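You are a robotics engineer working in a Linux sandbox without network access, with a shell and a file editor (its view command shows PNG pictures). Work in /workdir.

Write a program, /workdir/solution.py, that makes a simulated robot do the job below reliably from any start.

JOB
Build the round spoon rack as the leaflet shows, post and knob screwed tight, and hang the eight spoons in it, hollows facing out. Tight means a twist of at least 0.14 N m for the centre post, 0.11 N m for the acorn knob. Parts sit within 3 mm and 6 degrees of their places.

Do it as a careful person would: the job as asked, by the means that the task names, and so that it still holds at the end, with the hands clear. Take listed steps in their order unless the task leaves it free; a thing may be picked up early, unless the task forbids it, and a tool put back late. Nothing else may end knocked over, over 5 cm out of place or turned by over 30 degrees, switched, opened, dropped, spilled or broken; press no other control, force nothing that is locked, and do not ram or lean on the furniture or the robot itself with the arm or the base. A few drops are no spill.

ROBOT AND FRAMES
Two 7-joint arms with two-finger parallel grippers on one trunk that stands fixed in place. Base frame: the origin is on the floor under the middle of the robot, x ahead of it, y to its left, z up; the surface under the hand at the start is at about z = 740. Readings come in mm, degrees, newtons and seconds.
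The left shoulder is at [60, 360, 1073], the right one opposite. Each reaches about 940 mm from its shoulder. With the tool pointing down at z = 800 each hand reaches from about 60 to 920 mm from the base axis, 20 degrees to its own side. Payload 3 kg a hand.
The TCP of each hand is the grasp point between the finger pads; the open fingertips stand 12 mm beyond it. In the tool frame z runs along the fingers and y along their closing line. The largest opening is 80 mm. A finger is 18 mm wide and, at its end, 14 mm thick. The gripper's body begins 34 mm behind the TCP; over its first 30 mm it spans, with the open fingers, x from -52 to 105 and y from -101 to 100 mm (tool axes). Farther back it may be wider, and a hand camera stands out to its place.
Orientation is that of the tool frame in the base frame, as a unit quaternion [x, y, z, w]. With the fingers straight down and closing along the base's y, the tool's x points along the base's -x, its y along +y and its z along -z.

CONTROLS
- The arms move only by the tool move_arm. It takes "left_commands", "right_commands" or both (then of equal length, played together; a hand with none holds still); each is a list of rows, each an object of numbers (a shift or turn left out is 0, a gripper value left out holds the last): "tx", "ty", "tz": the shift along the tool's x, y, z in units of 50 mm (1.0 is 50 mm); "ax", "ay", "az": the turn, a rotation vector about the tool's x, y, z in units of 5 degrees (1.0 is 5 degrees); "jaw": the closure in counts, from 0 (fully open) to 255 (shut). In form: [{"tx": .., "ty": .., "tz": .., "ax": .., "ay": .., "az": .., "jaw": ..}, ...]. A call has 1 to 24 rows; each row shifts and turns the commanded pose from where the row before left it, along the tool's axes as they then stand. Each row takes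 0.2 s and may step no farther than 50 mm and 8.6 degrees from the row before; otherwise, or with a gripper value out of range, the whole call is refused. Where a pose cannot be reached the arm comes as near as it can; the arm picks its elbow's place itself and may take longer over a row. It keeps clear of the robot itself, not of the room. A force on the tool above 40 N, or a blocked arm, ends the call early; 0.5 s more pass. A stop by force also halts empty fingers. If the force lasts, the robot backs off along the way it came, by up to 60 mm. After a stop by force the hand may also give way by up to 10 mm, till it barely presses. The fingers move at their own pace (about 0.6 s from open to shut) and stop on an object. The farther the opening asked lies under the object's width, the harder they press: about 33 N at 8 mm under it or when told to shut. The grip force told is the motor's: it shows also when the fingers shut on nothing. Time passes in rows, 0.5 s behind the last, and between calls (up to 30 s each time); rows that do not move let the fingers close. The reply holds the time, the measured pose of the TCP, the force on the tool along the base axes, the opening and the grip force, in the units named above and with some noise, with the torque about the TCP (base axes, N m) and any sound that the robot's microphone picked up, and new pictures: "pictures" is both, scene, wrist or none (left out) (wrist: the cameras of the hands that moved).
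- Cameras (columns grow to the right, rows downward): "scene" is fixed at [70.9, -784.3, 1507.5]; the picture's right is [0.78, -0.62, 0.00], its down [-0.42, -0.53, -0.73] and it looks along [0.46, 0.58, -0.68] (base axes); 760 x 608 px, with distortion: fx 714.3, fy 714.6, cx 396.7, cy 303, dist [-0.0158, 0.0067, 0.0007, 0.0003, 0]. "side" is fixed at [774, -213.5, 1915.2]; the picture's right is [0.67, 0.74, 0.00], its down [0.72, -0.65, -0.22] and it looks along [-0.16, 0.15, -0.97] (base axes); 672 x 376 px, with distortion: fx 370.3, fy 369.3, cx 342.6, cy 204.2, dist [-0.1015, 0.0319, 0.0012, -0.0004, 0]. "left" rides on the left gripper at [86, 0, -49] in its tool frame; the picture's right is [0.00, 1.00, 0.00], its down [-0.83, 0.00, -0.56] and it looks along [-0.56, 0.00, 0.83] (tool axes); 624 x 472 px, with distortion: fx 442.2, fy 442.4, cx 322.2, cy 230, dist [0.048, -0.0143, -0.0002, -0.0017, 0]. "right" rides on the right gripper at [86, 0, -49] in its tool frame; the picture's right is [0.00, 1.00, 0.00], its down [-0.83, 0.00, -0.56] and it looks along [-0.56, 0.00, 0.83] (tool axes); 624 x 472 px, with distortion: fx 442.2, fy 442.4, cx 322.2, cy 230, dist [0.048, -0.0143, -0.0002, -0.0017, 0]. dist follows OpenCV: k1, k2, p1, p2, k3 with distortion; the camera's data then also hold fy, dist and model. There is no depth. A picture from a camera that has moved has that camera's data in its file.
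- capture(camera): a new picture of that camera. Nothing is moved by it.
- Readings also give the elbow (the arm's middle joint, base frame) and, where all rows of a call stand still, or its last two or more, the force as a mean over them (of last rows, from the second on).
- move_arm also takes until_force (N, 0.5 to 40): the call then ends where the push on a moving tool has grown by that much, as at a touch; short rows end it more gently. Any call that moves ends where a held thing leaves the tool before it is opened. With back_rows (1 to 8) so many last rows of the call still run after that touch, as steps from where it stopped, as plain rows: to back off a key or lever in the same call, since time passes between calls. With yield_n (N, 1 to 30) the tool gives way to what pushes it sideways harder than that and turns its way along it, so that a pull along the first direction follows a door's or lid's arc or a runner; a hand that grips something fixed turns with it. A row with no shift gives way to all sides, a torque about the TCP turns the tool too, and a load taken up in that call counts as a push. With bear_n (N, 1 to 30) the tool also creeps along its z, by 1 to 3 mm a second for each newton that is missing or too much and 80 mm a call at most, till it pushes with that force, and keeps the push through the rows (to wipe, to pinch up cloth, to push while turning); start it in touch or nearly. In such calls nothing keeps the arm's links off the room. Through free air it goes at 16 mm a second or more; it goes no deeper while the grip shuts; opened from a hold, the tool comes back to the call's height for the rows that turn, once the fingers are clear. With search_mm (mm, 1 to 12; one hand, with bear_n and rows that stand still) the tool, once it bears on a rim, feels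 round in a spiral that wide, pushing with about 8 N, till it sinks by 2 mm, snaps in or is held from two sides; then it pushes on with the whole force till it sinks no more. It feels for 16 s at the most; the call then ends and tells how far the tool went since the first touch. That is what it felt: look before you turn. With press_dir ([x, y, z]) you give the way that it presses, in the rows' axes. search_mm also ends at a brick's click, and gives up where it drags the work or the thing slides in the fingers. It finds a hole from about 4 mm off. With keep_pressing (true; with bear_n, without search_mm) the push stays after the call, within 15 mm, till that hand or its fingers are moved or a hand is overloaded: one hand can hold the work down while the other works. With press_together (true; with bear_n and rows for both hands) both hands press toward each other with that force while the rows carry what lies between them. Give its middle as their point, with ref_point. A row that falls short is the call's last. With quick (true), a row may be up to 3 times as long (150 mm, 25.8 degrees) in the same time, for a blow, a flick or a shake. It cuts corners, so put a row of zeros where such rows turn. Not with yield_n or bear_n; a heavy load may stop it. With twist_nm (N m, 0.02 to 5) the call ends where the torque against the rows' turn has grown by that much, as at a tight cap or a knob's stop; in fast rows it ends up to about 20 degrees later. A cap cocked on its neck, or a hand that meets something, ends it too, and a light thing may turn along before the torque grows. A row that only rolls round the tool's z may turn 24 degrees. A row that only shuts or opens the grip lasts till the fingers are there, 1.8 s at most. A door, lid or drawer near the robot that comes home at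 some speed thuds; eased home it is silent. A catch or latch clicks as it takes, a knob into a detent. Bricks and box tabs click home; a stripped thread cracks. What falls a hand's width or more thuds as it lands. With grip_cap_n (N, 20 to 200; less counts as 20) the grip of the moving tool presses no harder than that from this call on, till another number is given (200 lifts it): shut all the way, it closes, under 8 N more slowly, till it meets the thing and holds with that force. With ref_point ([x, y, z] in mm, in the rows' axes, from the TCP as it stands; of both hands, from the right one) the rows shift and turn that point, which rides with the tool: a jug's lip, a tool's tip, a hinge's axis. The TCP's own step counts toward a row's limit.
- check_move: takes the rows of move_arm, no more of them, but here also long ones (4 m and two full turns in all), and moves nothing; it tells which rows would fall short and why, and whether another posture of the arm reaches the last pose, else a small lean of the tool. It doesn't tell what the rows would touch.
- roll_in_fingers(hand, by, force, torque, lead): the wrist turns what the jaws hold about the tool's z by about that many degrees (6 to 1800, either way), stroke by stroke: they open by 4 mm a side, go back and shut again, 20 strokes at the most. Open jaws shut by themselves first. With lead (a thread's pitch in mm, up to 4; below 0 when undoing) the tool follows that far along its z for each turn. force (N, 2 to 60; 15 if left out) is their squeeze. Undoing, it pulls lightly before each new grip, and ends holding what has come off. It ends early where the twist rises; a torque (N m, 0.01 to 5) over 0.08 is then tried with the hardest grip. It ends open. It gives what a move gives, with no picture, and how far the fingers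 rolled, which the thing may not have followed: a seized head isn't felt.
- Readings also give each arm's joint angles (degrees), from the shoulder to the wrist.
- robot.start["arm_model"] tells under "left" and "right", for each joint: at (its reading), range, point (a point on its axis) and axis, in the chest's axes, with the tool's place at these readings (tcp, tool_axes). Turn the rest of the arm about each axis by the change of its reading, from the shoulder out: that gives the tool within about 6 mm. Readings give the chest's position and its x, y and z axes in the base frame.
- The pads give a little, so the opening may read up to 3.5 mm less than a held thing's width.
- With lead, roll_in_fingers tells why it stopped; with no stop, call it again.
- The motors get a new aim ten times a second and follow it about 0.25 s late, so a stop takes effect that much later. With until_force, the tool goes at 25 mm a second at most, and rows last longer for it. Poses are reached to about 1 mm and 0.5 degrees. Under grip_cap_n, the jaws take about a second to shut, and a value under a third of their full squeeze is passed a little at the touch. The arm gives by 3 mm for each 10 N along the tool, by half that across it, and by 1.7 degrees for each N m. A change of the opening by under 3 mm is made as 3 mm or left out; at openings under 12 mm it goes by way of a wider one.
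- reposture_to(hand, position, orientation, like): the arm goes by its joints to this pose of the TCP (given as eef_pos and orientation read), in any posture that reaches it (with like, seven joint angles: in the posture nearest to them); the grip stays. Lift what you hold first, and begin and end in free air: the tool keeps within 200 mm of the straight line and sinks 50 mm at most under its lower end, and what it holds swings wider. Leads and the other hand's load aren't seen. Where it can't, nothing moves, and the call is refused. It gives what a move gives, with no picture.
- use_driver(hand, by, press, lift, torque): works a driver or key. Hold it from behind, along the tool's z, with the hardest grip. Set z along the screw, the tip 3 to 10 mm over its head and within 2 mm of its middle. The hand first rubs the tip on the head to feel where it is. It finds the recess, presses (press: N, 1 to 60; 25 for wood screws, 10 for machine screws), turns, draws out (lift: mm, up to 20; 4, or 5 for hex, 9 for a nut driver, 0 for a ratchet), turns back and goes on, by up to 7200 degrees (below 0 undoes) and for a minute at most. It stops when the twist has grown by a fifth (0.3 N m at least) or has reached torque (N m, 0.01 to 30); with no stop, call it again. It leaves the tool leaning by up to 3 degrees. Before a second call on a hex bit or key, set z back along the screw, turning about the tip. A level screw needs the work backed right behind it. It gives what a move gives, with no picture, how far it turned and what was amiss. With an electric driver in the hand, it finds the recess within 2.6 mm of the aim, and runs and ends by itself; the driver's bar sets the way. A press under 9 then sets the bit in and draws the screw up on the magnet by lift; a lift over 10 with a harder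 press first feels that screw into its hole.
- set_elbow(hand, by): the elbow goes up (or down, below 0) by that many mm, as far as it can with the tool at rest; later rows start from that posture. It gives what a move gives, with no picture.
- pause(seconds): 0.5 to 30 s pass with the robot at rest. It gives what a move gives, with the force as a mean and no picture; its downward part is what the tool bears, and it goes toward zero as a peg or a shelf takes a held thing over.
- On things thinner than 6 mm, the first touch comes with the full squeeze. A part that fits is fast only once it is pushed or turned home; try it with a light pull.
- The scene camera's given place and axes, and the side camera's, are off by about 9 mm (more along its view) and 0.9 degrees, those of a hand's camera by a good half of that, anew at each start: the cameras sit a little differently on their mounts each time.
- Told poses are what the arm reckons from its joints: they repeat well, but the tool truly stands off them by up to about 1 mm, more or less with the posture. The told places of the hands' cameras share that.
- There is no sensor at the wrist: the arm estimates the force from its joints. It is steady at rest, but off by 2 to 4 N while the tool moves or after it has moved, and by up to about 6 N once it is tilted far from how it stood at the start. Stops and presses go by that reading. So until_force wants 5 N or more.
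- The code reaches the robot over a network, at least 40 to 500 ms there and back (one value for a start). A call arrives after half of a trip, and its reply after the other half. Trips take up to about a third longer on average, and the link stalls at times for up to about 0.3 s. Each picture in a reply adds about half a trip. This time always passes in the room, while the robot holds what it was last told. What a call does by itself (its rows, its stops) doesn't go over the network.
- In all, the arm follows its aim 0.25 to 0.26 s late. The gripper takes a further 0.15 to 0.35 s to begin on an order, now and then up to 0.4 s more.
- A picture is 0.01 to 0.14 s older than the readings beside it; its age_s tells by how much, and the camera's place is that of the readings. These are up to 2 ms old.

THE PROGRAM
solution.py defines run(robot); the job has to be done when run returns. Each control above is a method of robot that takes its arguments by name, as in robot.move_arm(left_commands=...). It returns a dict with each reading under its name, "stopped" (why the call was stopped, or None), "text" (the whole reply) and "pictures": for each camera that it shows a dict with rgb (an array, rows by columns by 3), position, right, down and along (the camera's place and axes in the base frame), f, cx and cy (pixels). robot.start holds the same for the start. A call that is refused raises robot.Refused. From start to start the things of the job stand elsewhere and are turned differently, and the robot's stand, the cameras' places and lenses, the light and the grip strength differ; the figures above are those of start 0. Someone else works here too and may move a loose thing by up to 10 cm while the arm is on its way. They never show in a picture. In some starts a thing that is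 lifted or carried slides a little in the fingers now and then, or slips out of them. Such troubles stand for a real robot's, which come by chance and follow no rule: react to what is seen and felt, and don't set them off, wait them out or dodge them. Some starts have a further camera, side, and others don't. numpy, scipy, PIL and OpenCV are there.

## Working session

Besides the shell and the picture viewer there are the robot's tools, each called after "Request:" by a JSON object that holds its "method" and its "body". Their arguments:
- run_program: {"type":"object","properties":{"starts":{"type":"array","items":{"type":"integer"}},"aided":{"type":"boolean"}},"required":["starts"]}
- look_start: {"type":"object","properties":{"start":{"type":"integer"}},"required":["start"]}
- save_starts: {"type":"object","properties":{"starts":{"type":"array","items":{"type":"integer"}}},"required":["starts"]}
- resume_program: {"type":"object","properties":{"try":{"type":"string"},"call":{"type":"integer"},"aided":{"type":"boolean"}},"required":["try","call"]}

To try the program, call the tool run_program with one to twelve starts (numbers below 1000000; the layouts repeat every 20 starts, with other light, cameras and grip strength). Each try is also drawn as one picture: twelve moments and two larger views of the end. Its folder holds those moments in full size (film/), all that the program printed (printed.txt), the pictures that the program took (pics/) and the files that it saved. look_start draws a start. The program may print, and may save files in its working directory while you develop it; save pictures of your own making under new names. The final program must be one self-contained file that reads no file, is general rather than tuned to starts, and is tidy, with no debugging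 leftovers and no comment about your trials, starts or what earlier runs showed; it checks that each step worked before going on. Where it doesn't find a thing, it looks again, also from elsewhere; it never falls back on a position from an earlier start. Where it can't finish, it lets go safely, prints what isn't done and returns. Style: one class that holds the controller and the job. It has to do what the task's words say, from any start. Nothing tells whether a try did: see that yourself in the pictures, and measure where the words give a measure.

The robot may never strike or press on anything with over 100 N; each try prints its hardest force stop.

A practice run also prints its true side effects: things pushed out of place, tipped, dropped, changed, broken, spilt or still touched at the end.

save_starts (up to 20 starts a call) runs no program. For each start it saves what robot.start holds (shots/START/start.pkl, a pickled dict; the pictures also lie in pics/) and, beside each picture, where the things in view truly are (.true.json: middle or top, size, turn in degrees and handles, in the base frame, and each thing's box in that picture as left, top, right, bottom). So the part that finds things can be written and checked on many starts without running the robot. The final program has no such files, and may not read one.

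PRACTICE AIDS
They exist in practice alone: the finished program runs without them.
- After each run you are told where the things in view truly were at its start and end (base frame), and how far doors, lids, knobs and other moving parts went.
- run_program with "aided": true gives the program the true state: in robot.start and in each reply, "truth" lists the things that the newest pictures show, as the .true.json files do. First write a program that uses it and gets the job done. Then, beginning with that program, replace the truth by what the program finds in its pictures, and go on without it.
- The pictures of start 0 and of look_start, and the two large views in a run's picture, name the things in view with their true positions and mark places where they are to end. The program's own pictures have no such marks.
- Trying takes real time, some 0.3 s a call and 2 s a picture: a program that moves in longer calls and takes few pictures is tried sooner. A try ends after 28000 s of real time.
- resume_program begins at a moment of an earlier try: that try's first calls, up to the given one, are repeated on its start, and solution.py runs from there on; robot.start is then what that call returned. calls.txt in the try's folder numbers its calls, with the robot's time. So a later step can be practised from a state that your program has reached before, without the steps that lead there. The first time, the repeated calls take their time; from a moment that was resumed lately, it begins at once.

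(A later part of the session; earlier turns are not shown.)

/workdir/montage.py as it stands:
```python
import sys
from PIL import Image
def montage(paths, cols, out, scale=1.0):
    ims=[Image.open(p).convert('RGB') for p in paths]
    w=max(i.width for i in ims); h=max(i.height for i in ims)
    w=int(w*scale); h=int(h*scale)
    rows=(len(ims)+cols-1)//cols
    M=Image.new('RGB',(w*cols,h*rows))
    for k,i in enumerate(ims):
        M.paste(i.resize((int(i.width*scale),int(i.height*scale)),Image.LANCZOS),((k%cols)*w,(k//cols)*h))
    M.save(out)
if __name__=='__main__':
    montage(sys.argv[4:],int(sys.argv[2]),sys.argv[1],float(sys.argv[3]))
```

View /workdir/v/a.png

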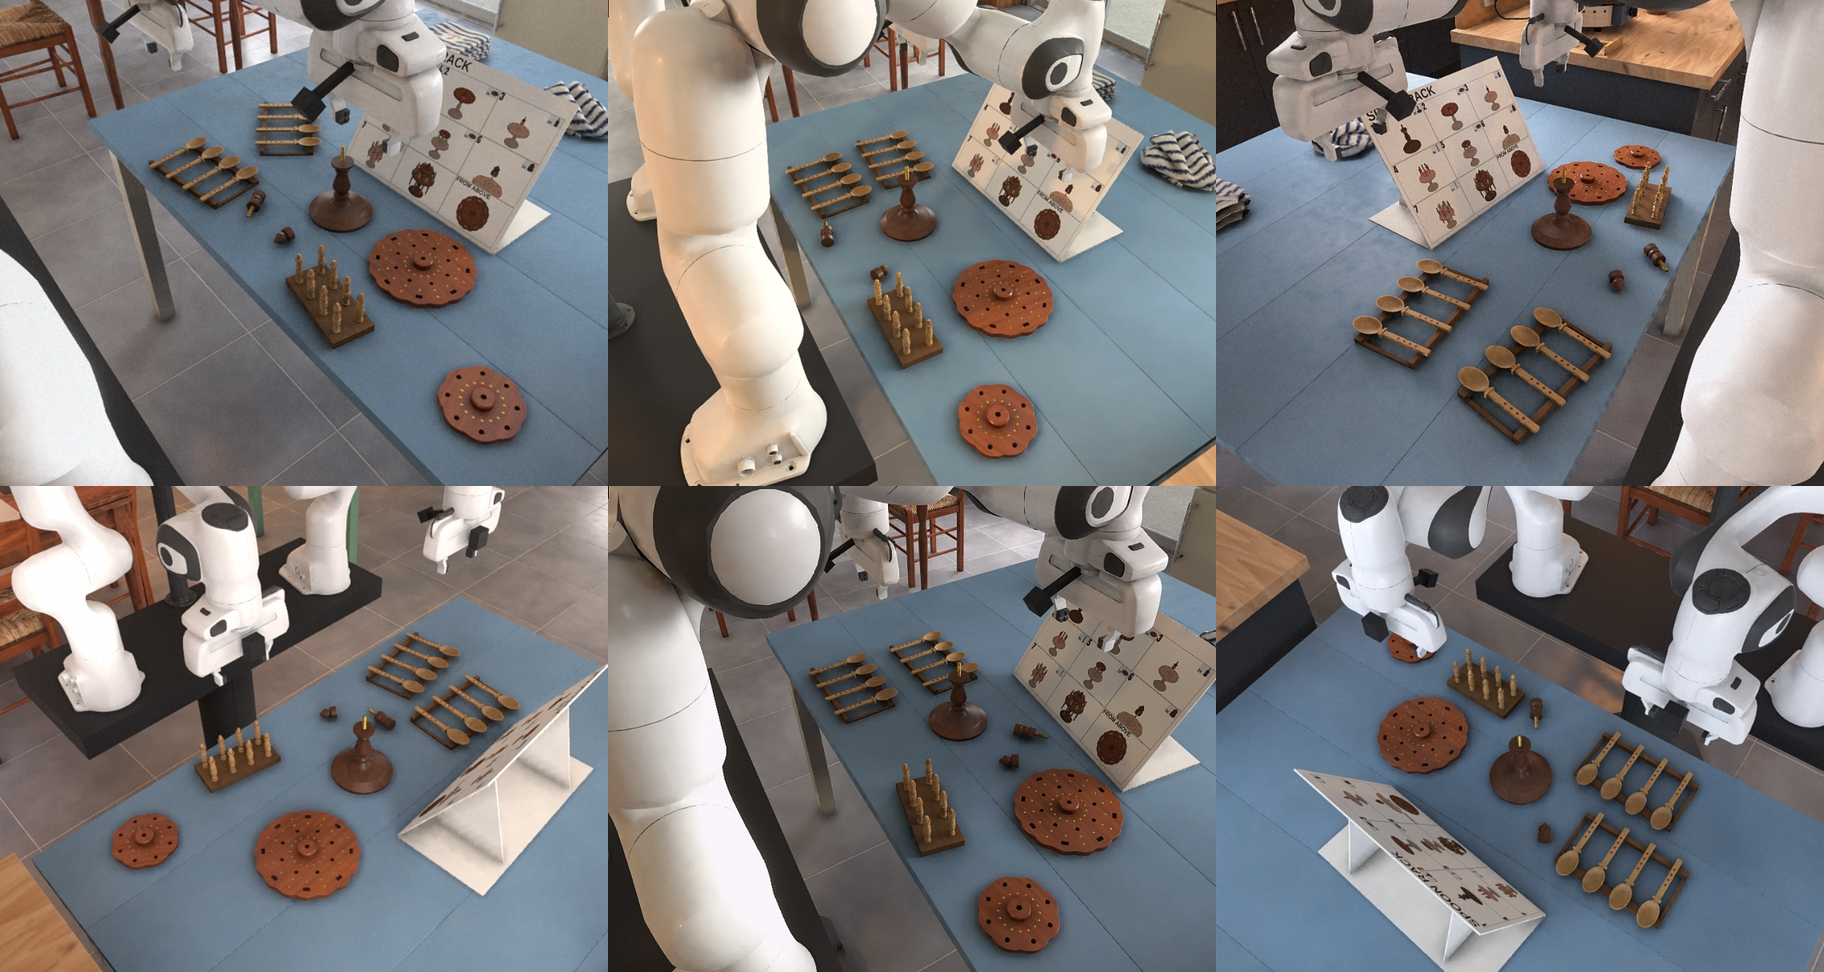

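View /workdir/v/b.png

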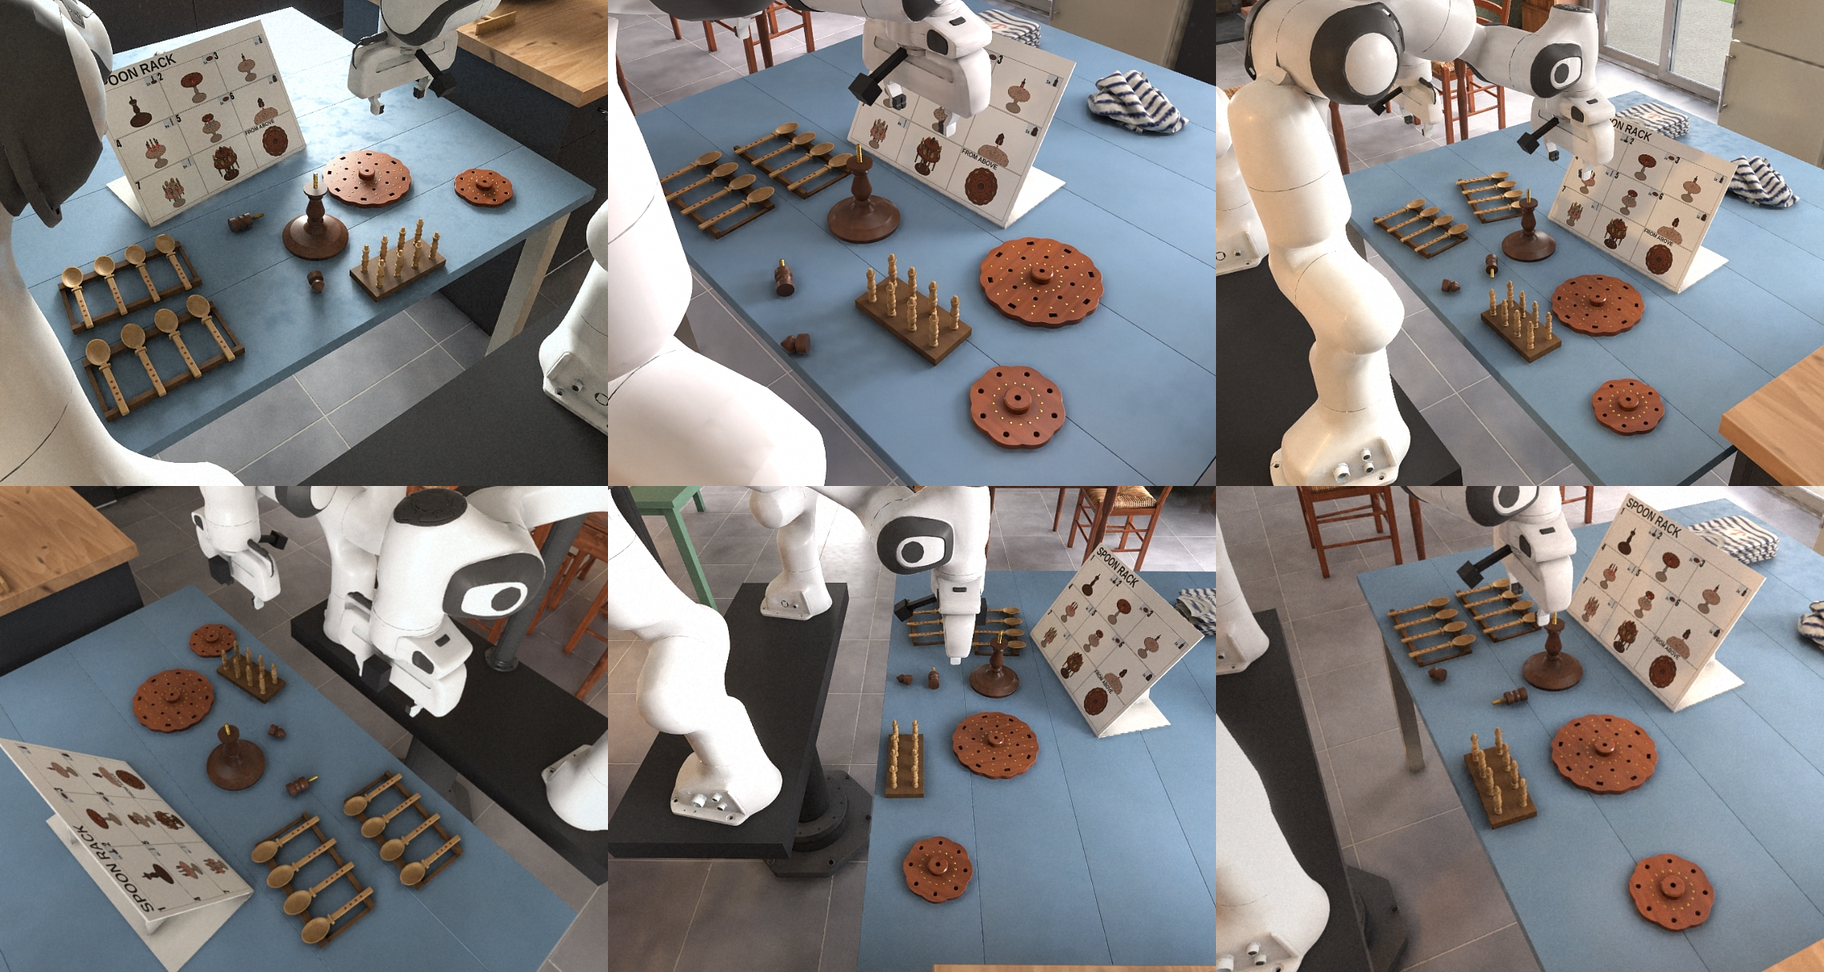

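View /workdir/v/c.png

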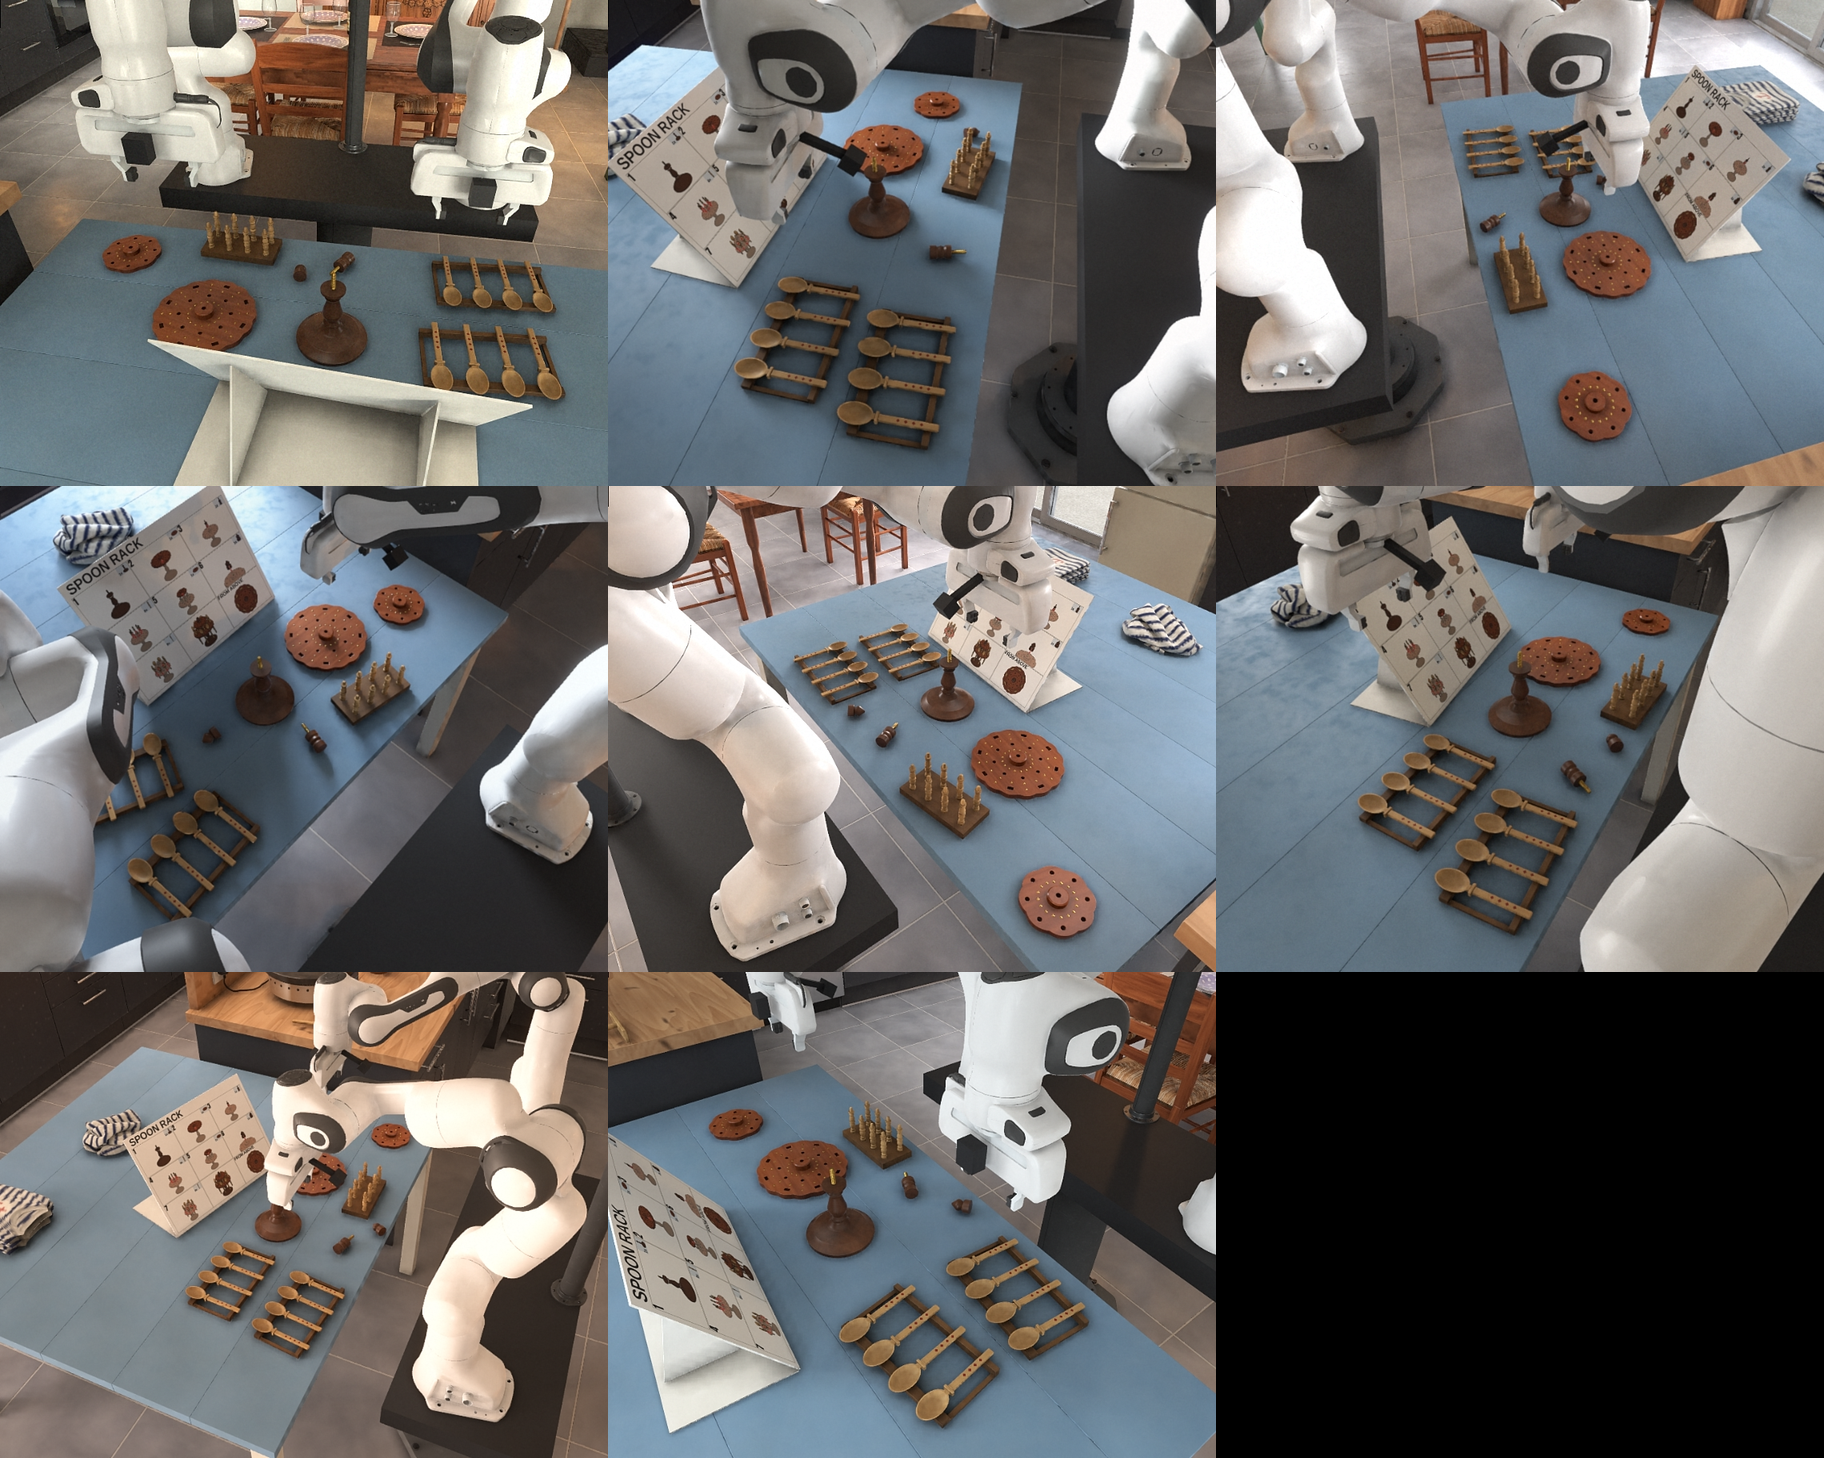

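```bash
cd /workdir; cat > lib0.py <<'E'
import numpy as np, cv2, pickle, time
from scipy.spatial.transform import Rotation as Rot
DOWN=np.array([[-1,0,0],[0,1,0],[0,0,-1.]])
def rz(d): return Rot.from_euler('z',d,degrees=True).as_matrix()
def ry(d): return Rot.from_euler('y',d,degrees=True).as_matrix()
def rx(d): return Rot.from_euler('x',d,degrees=True).as_matrix()
CAMP=np.array([86,0,-49.]); CAMA=np.array([-0.562,0,0.827])
class Dev:
    def __init__(s,robot):
        s.r=robot; s.st=robot.start; s.n=0
    def pose(s,h):
        return np.array(s.st[h+'_eef_pos'],float), Rot.from_quat(s.st[h+'_orientation']).as_matrix()
    def upd(s,r):
        s.st=r; return r
    def rows(s,p0,R0,p1,R1,step=45,ang=8,jaw=None):
        rv=Rot.from_matrix(R0.T@R1).as_rotvec(degrees=True)
        n=max(1,int(np.ceil(max(np.linalg.norm(p1-p0)/step,np.linalg.norm(rv)/ang))))
        out=[]; R=R0
        for i in range(n):
            t=R.T@((p1-p0)/n)/50; a=rv/n/5
            d=dict(tx=t[0],ty=t[1],tz=t[2],ax=a[0],ay=a[1],az=a[2])
            d={k:float(v) for k,v in d.items()}
            if jaw is not None: d['jaw']=jaw
            out.append(d); R=R@Rot.from_rotvec(rv/n,degrees=True).as_matrix()
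        return out
    def go(s,h,p,R=None,step=45,ang=8,jaw=None,**kw):
        p0,R0=s.pose(h); p=np.array(p,float)
        if R is None: R=R0
        rows=s.rows(p0,R0,p,R,step,ang,jaw)
        for i in range(0,len(rows),24):
            r=s.upd(s.r.move_arm(**{h+'_commands':rows[i:i+24]},**kw))
            if r['stopped']: break
        p1,R1=s.pose(h)
        print(h,'go',p.round(1),'err',(p1-p).round(1),'ang',round(np.degrees(Rot.from_matrix(R1.T@R).magnitude()),2),'F',r[h+'_contact_force'],'w',r[h+'_width'],'q',r[h+'_joint angles'],r['stopped'],'t',r['time'])
        return r
    def jaw(s,h,w,**kw):
        r=s.upd(s.r.move_arm(**{h+'_commands':[{'jaw':float(np.clip(255*(1-w/80),0,255))}]},**kw))
        print(h,'jaw',w,'->',r[h+'_width'],r[h+'_grip_force'],r['stopped']); return r
    def cap(s,c,name=None):
        r=s.r.capture(camera=c)
        p=r['pictures'][c]
        if name:
            d=dict(p); d['st']={k:v for k,v in s.st.items() if k not in('pictures','text','arm_model')}; d['truth']=r.get('truth')
            pickle.dump(d,open(name+'.pkl','wb'))
        return p
    def lookat(s,h,target,dist,R,name=None):
        p=np.array(target,float)-R@(CAMP+CAMA*dist)
        s.go(h,p,R); return s.cap(h,name)
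def ray(pic,u,v):
    K=np.array([[pic['f'],0,pic['cx']],[0,pic.get('fy',pic['f']),pic['cy']],[0,0,1]])
    x=cv2.undistortPoints(np.array([[[u,v]]],float),K,np.array(pic['dist'],float))[0,0]
    return np.array(pic['right'])*x[0]+np.array(pic['down'])*x[1]+np.array(pic['along'])
def onplane(pic,u,v,z):
    d=ray(pic,u,v); p=np.array(pic['position']); return p+d*(z-p[2])/d[2]
E
python3 - <<'E'
import sys; sys.path.insert(0,'/workdir')
from lib0 import *
d=pickle.load(open('/workdir/shots/0/start.pkl','rb'))
P=d['pictures']
for c,u,v,z in [('scene',620,318,740),('scene',440,215,740),('scene',355,295,750),('scene',322,250,752),('left',65,155,752),('right',595,62,752)]:
    print(c,u,v,onplane(P[c],u,v,z).round())
d=pickle.load(open('/workdir/shots/1/start.pkl','rb'))
P=d['pictures']
for c,u,v,z in [('scene',573,326,740),('scene',415,220,740)]:
    print(c,u,v,onplane(P[c],u,v,z).round())
E
```

```text
scene 620 318 [ 838. -375.  740.]
scene 440 215 [798.   3. 740.]
scene 355 295 [541. -86. 750.]
scene 322 250 [563.  39. 752.]
left 65 155 [567.  20. 752.]
right 595 62 [544. -80. 752.]
scene 573 326 [ 709. -314.  740.]
scene 415 220 [624.  85. 740.]
```

```bash
cd /workdir; cat > mk.sh <<'E'
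#!/bin/bash
# usage: mk.sh lib body
cat "$@" > /workdir/solution.py
E
chmod +x mk.sh; cat > e1.py <<'E'
def run(robot):
    d=Dev(robot)
    print(robot.start.keys()); print(robot.start.get('truth'))
    R=rz(6)@ry(-22)@DOWN
    c=np.array([893,-178,870.])
    up=np.array([0.5,0.05,0.85]); side=np.array([-0.105,0.995,0])
    d.lookat('right',c,380,R,'leaf')
    for i,a in enumerate((70,-60)):
        for j,b in enumerate((120,0,-120)):
            d.lookat('right',c+a*up+b*side,190,R,f'leaf{i}{j}')
    d.go('right',[533,-312,1000],DOWN)
    R=ry(25)@DOWN
    d.lookat('right',[703,-312,750],230,R,'wheel')
    d.lookat('right',[563,-565,750],180,R,'crown')
    d.lookat('right',[510,-275,790],200,DOWN,'spind')
    d.lookat('right',[541,-86,750],160,DOWN,'knob')
    d.go('right',[533,-312,1000],DOWN)
    d.lookat('left',[567,20,752],160,DOWN,'post')
    d.lookat('left',[550,165,756],200,DOWN,'spoon')
    r=robot.pause(seconds=1)
    print(r['text']); print(r.keys())
E
./mk.sh lib0.py e1.py
```

```text
(no output)
```

Request:
{"method": "run_program", "body": {"starts": [0], "aided": true}}

```text
start 0: the program ran to its end; ended at 35 s after 29 calls; force stops 0; side effects: none; picture: runs/002_start0/film.png
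truly, at the start (base frame, mm): spoon rack foot middle [692.0, -95.0, 819.0], turned 74.0 degrees; large spoon wheel middle [703.0, -312.0, 753.0], turned -96.0 degrees; small crown wheel middle [563.0, -565.0, 751.0], turned 16.0 degrees; boxwood spindle middle [498.0, -210.0, 784.0], turned -99.0 degrees; boxwood spindle middle [491.0, -252.0, 784.0], turned -99.0 degrees; boxwood spindle middle [484.0, -293.0, 784.0], turned -99.0 degrees; boxwood spindle middle [478.0, -335.0, 784.0], turned -99.0 degrees; boxwood spindle middle [541.0, -218.0, 784.0], turned -99.0 degrees; boxwood spindle middle [535.0, -259.0, 784.0], turned -99.0 degrees; boxwood spindle middle [528.0, -300.0, 784.0], turned -99.0 degrees; boxwood spindle middle [521.0, -342.0, 784.0], turned -99.0 degrees; boxwood spoon middle [529.0, 280.0, 756.0], turned -81.0 degrees; boxwood spoon middle [538.0, 223.0, 756.0], turned -81.0 degrees; boxwood spoon middle [547.0, 165.0, 756.0], turned -81.0 degrees; boxwood spoon middle [555.0, 108.0, 756.0], turned -81.0 degrees; boxwood spoon middle [853.0, 296.0, 756.0], turned -127.0 degrees
truly, at the end (base frame, mm): spoon rack foot middle [692.0, -95.0, 819.0], turned 74.0 degrees; large spoon wheel middle [703.0, -312.0, 753.0], turned -96.0 degrees; small crown wheel middle [563.0, -565.0, 751.0], turned 16.0 degrees; boxwood spindle middle [498.0, -210.0, 784.0], turned -99.0 degrees; boxwood spindle middle [491.0, -252.0, 784.0], turned -99.0 degrees; boxwood spindle middle [484.0, -293.0, 784.0], turned -99.0 degrees; boxwood spindle middle [478.0, -335.0, 784.0], turned -99.0 degrees; boxwood spindle middle [541.0, -218.0, 784.0], turned -99.0 degrees; boxwood spindle middle [535.0, -259.0, 784.0], turned -99.0 degrees; boxwood spindle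 middle [528.0, -300.0, 784.0], turned -99.0 degrees; boxwood spindle middle [521.0, -342.0, 784.0], turned -99.0 degrees; boxwood spoon middle [529.0, 280.0, 756.0], turned -81.0 degrees; boxwood spoon middle [538.0, 223.0, 756.0], turned -81.0 degrees; boxwood spoon middle [547.0, 165.0, 756.0], turned -81.0 degrees; boxwood spoon middle [555.0, 108.0, 756.0], turned -81.0 degrees; boxwood spoon middle [853.0, 296.0, 756.0], turned -127.0 degrees
o [ 816.2 -306.6  911.5] err [ 0.6 -0.6  0.2] ang 0.23 F [-1.9, 2.6, 0.7] w 80.0 q [-5.8, 39.0, 10.9, 93.9, -11.2, 26.2, 4.6] None t 13.7
right go [ 533. -312. 1000.] err [-0.1 -2.  -0.8] ang 0.38 F [-1.3, 3.1, 1.0] w 80.0 q [-8.5, -7.2, 13.9, 138.2, 2.1, 48.7, 3.6] None t 16.6
right go [ 723.5 -312.   896.3] err [-1.1 -0.9  1. ] ang 0.21 F [-0.8, -0.3, 0.3] w 80.0 q [-3.6, 48.8, 11.0, 68.5, -5.9, 88.1, 7.0] None t 19.1
right go [ 591.5 -565.   846.9] err [ 0.4  2.6 -0.3] ang 0.24 F [-3.0, 1.1, 0.2] w 80.0 q [-22.6, 34.2, 4.6, 101.8, -11.2, 68.6, -11.9] None t 22.1
right go [ 483.6 -275.   906.4] err [ 0.6 -1.9  0.4] ang 0.53 F [-1.8, 2.0, 0.5] w 80.0 q [-8.1, -2.8, 19.3, 150.0, 2.2, 32.8, 9.8] None t 25.1
right go [537.1 -86.  833.3] err [-1.3  0.5 -0.1] ang 0.43 F [-2.4, 0.8, -0.5] w 80.0 q [6.9, 24.9, 22.0, 126.6, -18.0, 31.7, 42.4] None t 26.9
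right go [ 533. -312. 1000.] err [-0.6 -1.3 -1. ] ang 0.5 F [0.4, 3.9, 1.2] w 80.0 q [-12.6, -7.5, 18.1, 138.4, 3.5, 48.5, 3.1] None t 29.2
left go [563.1  20.  835.3] err [-0.5  0.  -0.1] ang 0.16 F [0.4, 1.3, 0.5] w 80.0 q [23.8, 30.3, 10.3, 114.4, -8.9, 36.2, 40.1] None t 31.2
left go [523.6 165.  872.4] err [ 0.2  0.3 -0.6] ang 0.26 F [-1.2, 1.0, -0.5] w 80.0 q [12.3, 12.1, 10.0, 137.1, -3.8, 30.8, 25.5] None t 32.9
time: 34.7
left_eef_pos: [524.1, 165.2, 872.1]
left_orientation: [-0.001, 1.0, 0.0, 0.0]
left_contact_force: [-1.3, 1.8, -0.1]
left_mean force: [-1.09, 2.01, -0.07]
left_wrist_torque: [-0.22, -0.13, 0.19]
left_width: 80.0
left_grip_force: 0.0
left_joint angles: [12.5, 12.1, 10.0, 136.9, -4.0, 31.2, 25.7]
left_elbow: [199.0, 315.1, 1365.0]
right_eef_pos: [533.2, -312.8, 999.2]
right_orientation: [0.002, 1.0, 0.002, 0.002]
right_contact_force: [-0.5, 2.9, 1.8]
right_mean force: [-0.62, 3.02, 1.62]
right_wrist_torque: [-0.07, -0.15, 0.03]
right_width: 80.0
right_grip_force: 0.0
right_joint angles: [-12.6, -7.4, 18.1, 138.2, 3.2, 48.6, 3.4]
right_elbow: [102.1, -343.0, 1396.0]
chest position: [-0.2, -0.0, 1072.9]
chest axes: [[1.0, 0.0, 0.0], [0.0, 1.0, 0.0], [0.0, 0.0, 1.0]]
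dict_keys(['stopped', 'text', 'time', 'left_eef_pos', 'left_orientation', 'left_contact_force', 'left_mean force', 'left_wrist_torque', 'left_width', 'left_grip_force', 'left_joint angles', 'left_elbow', 'right_eef_pos', 'right_orientation', 'right_contact_force', 'right_mean force', 'right_wrist_torque', 'right_width', 'right_grip_force', 'right_joint angles', 'right_elbow', 'chest position', 'chest axes', 'truth', 'pictures'])
```

```bash
cd /workdir; ls -R runs/002_start0; cat runs/002_start0/calls.txt; head -c 3000 runs/002_start0/printed.txt
python3 - <<'E'
import pickle,numpy as np
from PIL import Image
for n in ['leaf']+[f'leaf{i}{j}' for i in range(2) for j in range(3)]:
    p=pickle.load(open(f'/workdir/runs/002_start0/{n}.pkl','rb'))
    Image.fromarray(p['rgb']).rotate(180).save(f'/workdir/v/{n}.png')
for n in 'wheel crown spind knob post spoon'.split():
    p=pickle.load(open(f'/workdir/runs/002_start0/{n}.pkl','rb'))
    Image.fromarray(p['rgb']).save(f'/workdir/v/{n}.png')
E
python3 montage.py v/a.png 3 1 v/leaf0?.png v/leaf1?.png; python3 montage.py v/b.png 3 1 v/{wheel,crown,spind,knob,post,spoon}.png;  python3 montage.py v/c.png 1 2 v/leaf.png
```

```text
runs/002_start0:
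calls.txt
crown.pkl
film
film.png
knob.pkl
leaf.pkl
leaf00.pkl
leaf01.pkl
leaf02.pkl
leaf10.pkl
leaf11.pkl
leaf12.pkl
pics
post.pkl
printed.txt
solution.py
spind.pkl
spoon.pkl
wheel.pkl

runs/002_start0/film:
00_0s.png
01_5s.png
02_5s.png
03_11s.png
04_17s.png
05_17s.png
06_22s.png
07_22s.png
08_29s.png
09_35s.png
10_35s.png
11_35s.png

runs/002_start0/pics:
000_left.json
000_left.png
000_right.json
000_right.png
000_scene.json
000_scene.png
000_side.json
000_side.png
002_right.json
002_right.png
004_right.json
004_right.png
007_right.json
007_right.png
009_right.json
009_right.png
011_right.json
011_right.png
014_right.json
014_right.png
016_right.json
016_right.png
020_right.json
020_right.png
023_right.json
023_right.png
025_right.json
025_right.png
027_right.json
027_right.png
031_left.json
031_left.png
033_left.json
033_left.png
1 1.6 s move_arm
2 1.8 s capture
3 3.8 s move_arm
4 3.9 s capture
5 5.2 s move_arm
6 5.4 s capture
7 6.8 s move_arm
8 7.0 s capture
9 9.3 s move_arm
10 9.4 s capture
11 11.5 s move_arm
12 11.6 s capture
13 13.7 s move_arm
14 13.8 s capture
15 16.6 s move_arm
16 19.1 s move_arm
17 19.2 s capture
18 22.1 s move_arm
19 22.2 s capture
20 25.1 s move_arm
21 25.2 s capture
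22 26.9 s move_arm
23 27.1 s capture
24 29.2 s move_arm
25 31.2 s move_arm
26 31.4 s capture
27 32.9 s move_arm
28 33.0 s capture
29 34.7 s pause
dict_keys(['stopped', 'text', 'time', 'left_eef_pos', 'left_orientation', 'left_contact_force', 'left_wrist_torque', 'left_width', 'left_grip_force', 'left_joint angles', 'left_elbow', 'right_eef_pos', 'right_orientation', 'right_contact_force', 'right_wrist_torque', 'right_width', 'right_grip_force', 'right_joint angles', 'right_elbow', 'chest position', 'chest axes', 'truth', 'pictures', 'arm_model'])
[{'name': 'spoon rack foot', 'centre': [692.0, -95.0, 819.0], 'size': [130.0, 130.0, 159.0], 'yaw': 74.0, 'tilt': 0, 'foot_top_z': [740.0, 899.0]}, {'name': 'large spoon wheel', 'centre': [703.0, -312.0, 753.0], 'size': [196.0, 196.0, 26.0], 'yaw': -96.0, 'tilt': 0, 'foot_top_z': [740.0, 766.0]}, {'name': 'small crown wheel', 'centre': [563.0, -565.0, 751.0], 'size': [126.0, 126.0, 22.0], 'yaw': 16.0, 'tilt': 0, 'foot_top_z': [740.0, 762.0]}, {'name': 'boxwood spindle', 'centre': [498.0, -210.0, 784.0], 'size': [13.0, 13.0, 76.0], 'yaw': -99.0, 'tilt': 0, 'foot_top_z': [746.0, 822.0]}, {'name': 'boxwood spindle', 'centre': [491.0, -252.0, 784.0], 'size': [13.0, 13.0, 76.0], 'yaw': -99.0, 'tilt': 0, 'foot_top_z': [746.0, 822.0]}, {'name': 'boxwood spindle', 'centre': [484.0, -293.0, 784.0], 'size': [13.0, 13.0, 76.0], 'yaw': -99.0, 'tilt': 0, 'foot_top_z': [746.0, 822.0]}, {'name': 'boxwood spindle', 'centre': [478.0, -335.0, 784.0], 'size': [13.0, 13.0, 76.0], 'yaw': -99.0, 'tilt': 0, 'foot_top_z': [746.0, 822.0]}, {'name': 'boxwood spindle', 'centre': [541.0, -218.0, 784.0], 'size': [13.0, 13.0, 76.0], 'yaw': -99.0, 'tilt': 0, 'foot_top_z': [746.0, 822.0]}, {'name': 'boxwood spindle', 'centre': [535.0, -259.0, 784.0], 'size': [13.0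, 13.0, 76.0], 'yaw': -99.0, 'tilt': 0, 'foot_top_z': [746.0, 822.0]}, {'name': 'boxwood spindle', 'centre': [528.0, -300.0, 784.0], 'size': [13.0, 13.0, 76.0], 'yaw': -99.0, 'tilt': 0, 'foot_top_z': [746.0, 822.0]}, {'name': 'boxwood spindle', 'centre': [521.0, -342.0, 784.0], 'size': [13.0, 13.0, 76.0], 'yaw': -99.0, 'tilt': 0, 'foot_top_z': [746.0, 822.0]}, {'name': 'boxwood spoon', 'centre': [529.0, 280.0, 756.0], 'size': [36.0, 13.0, 156.0], 'yaw': -81.0, 'tilt': 90, 'foot_top_z': [750.0, 762.0]}, {'name': 'boxwood spoon', 'centre': [538.0, 223.0, 756.0], 'size': [36.0, 13.0, 156.0], 'yaw': -81.0, 'tilt': 90, 'foot_top_z': [750.0, 762.0]}, {'name': 'boxwood spoon', 'centre': [547.0, 165.0, 756.0], 'size': [36.0, 13.0, 156.0], 'yaw': -81.0, 'tilt': 90, 'foot_top_z': [750.0, 762.0]}, {'name': 'boxwood spoon', 'centre': [555.0, 108.0, 756.0], 'size': [36.0, 13.0, 156.0], 'yaw': -81.0, 'tilt': 90, 'foot_top_z': [750.0, 762.0]}, {'name': 'boxwood spoon', 'centre': [853.0, 296.0, 756.0], 'size': [36.0, 13.0, 156.0], 'yaw': -127.0, 'tilt': 90, 'foot_top_z': [750.0, 762.0]}]
right go [ 676.6 -200.7 1068.2] err [-0.2 -0.2  0.2] ang 0.5 F [-0.5, 2.2, 1.9] w 80.0 q [5.1, 6.3, 9.9, 118.2, -8.0, 34.5, 14.8] None t 1.6
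right go [ 856.   -61.3 1022. ] err [0.1 1.2 1.9] ang 0.26 F [-1.1, 2.6, 1.3] w 80.0 q [17.4, 52.7, 8.1, 51.9, 
```

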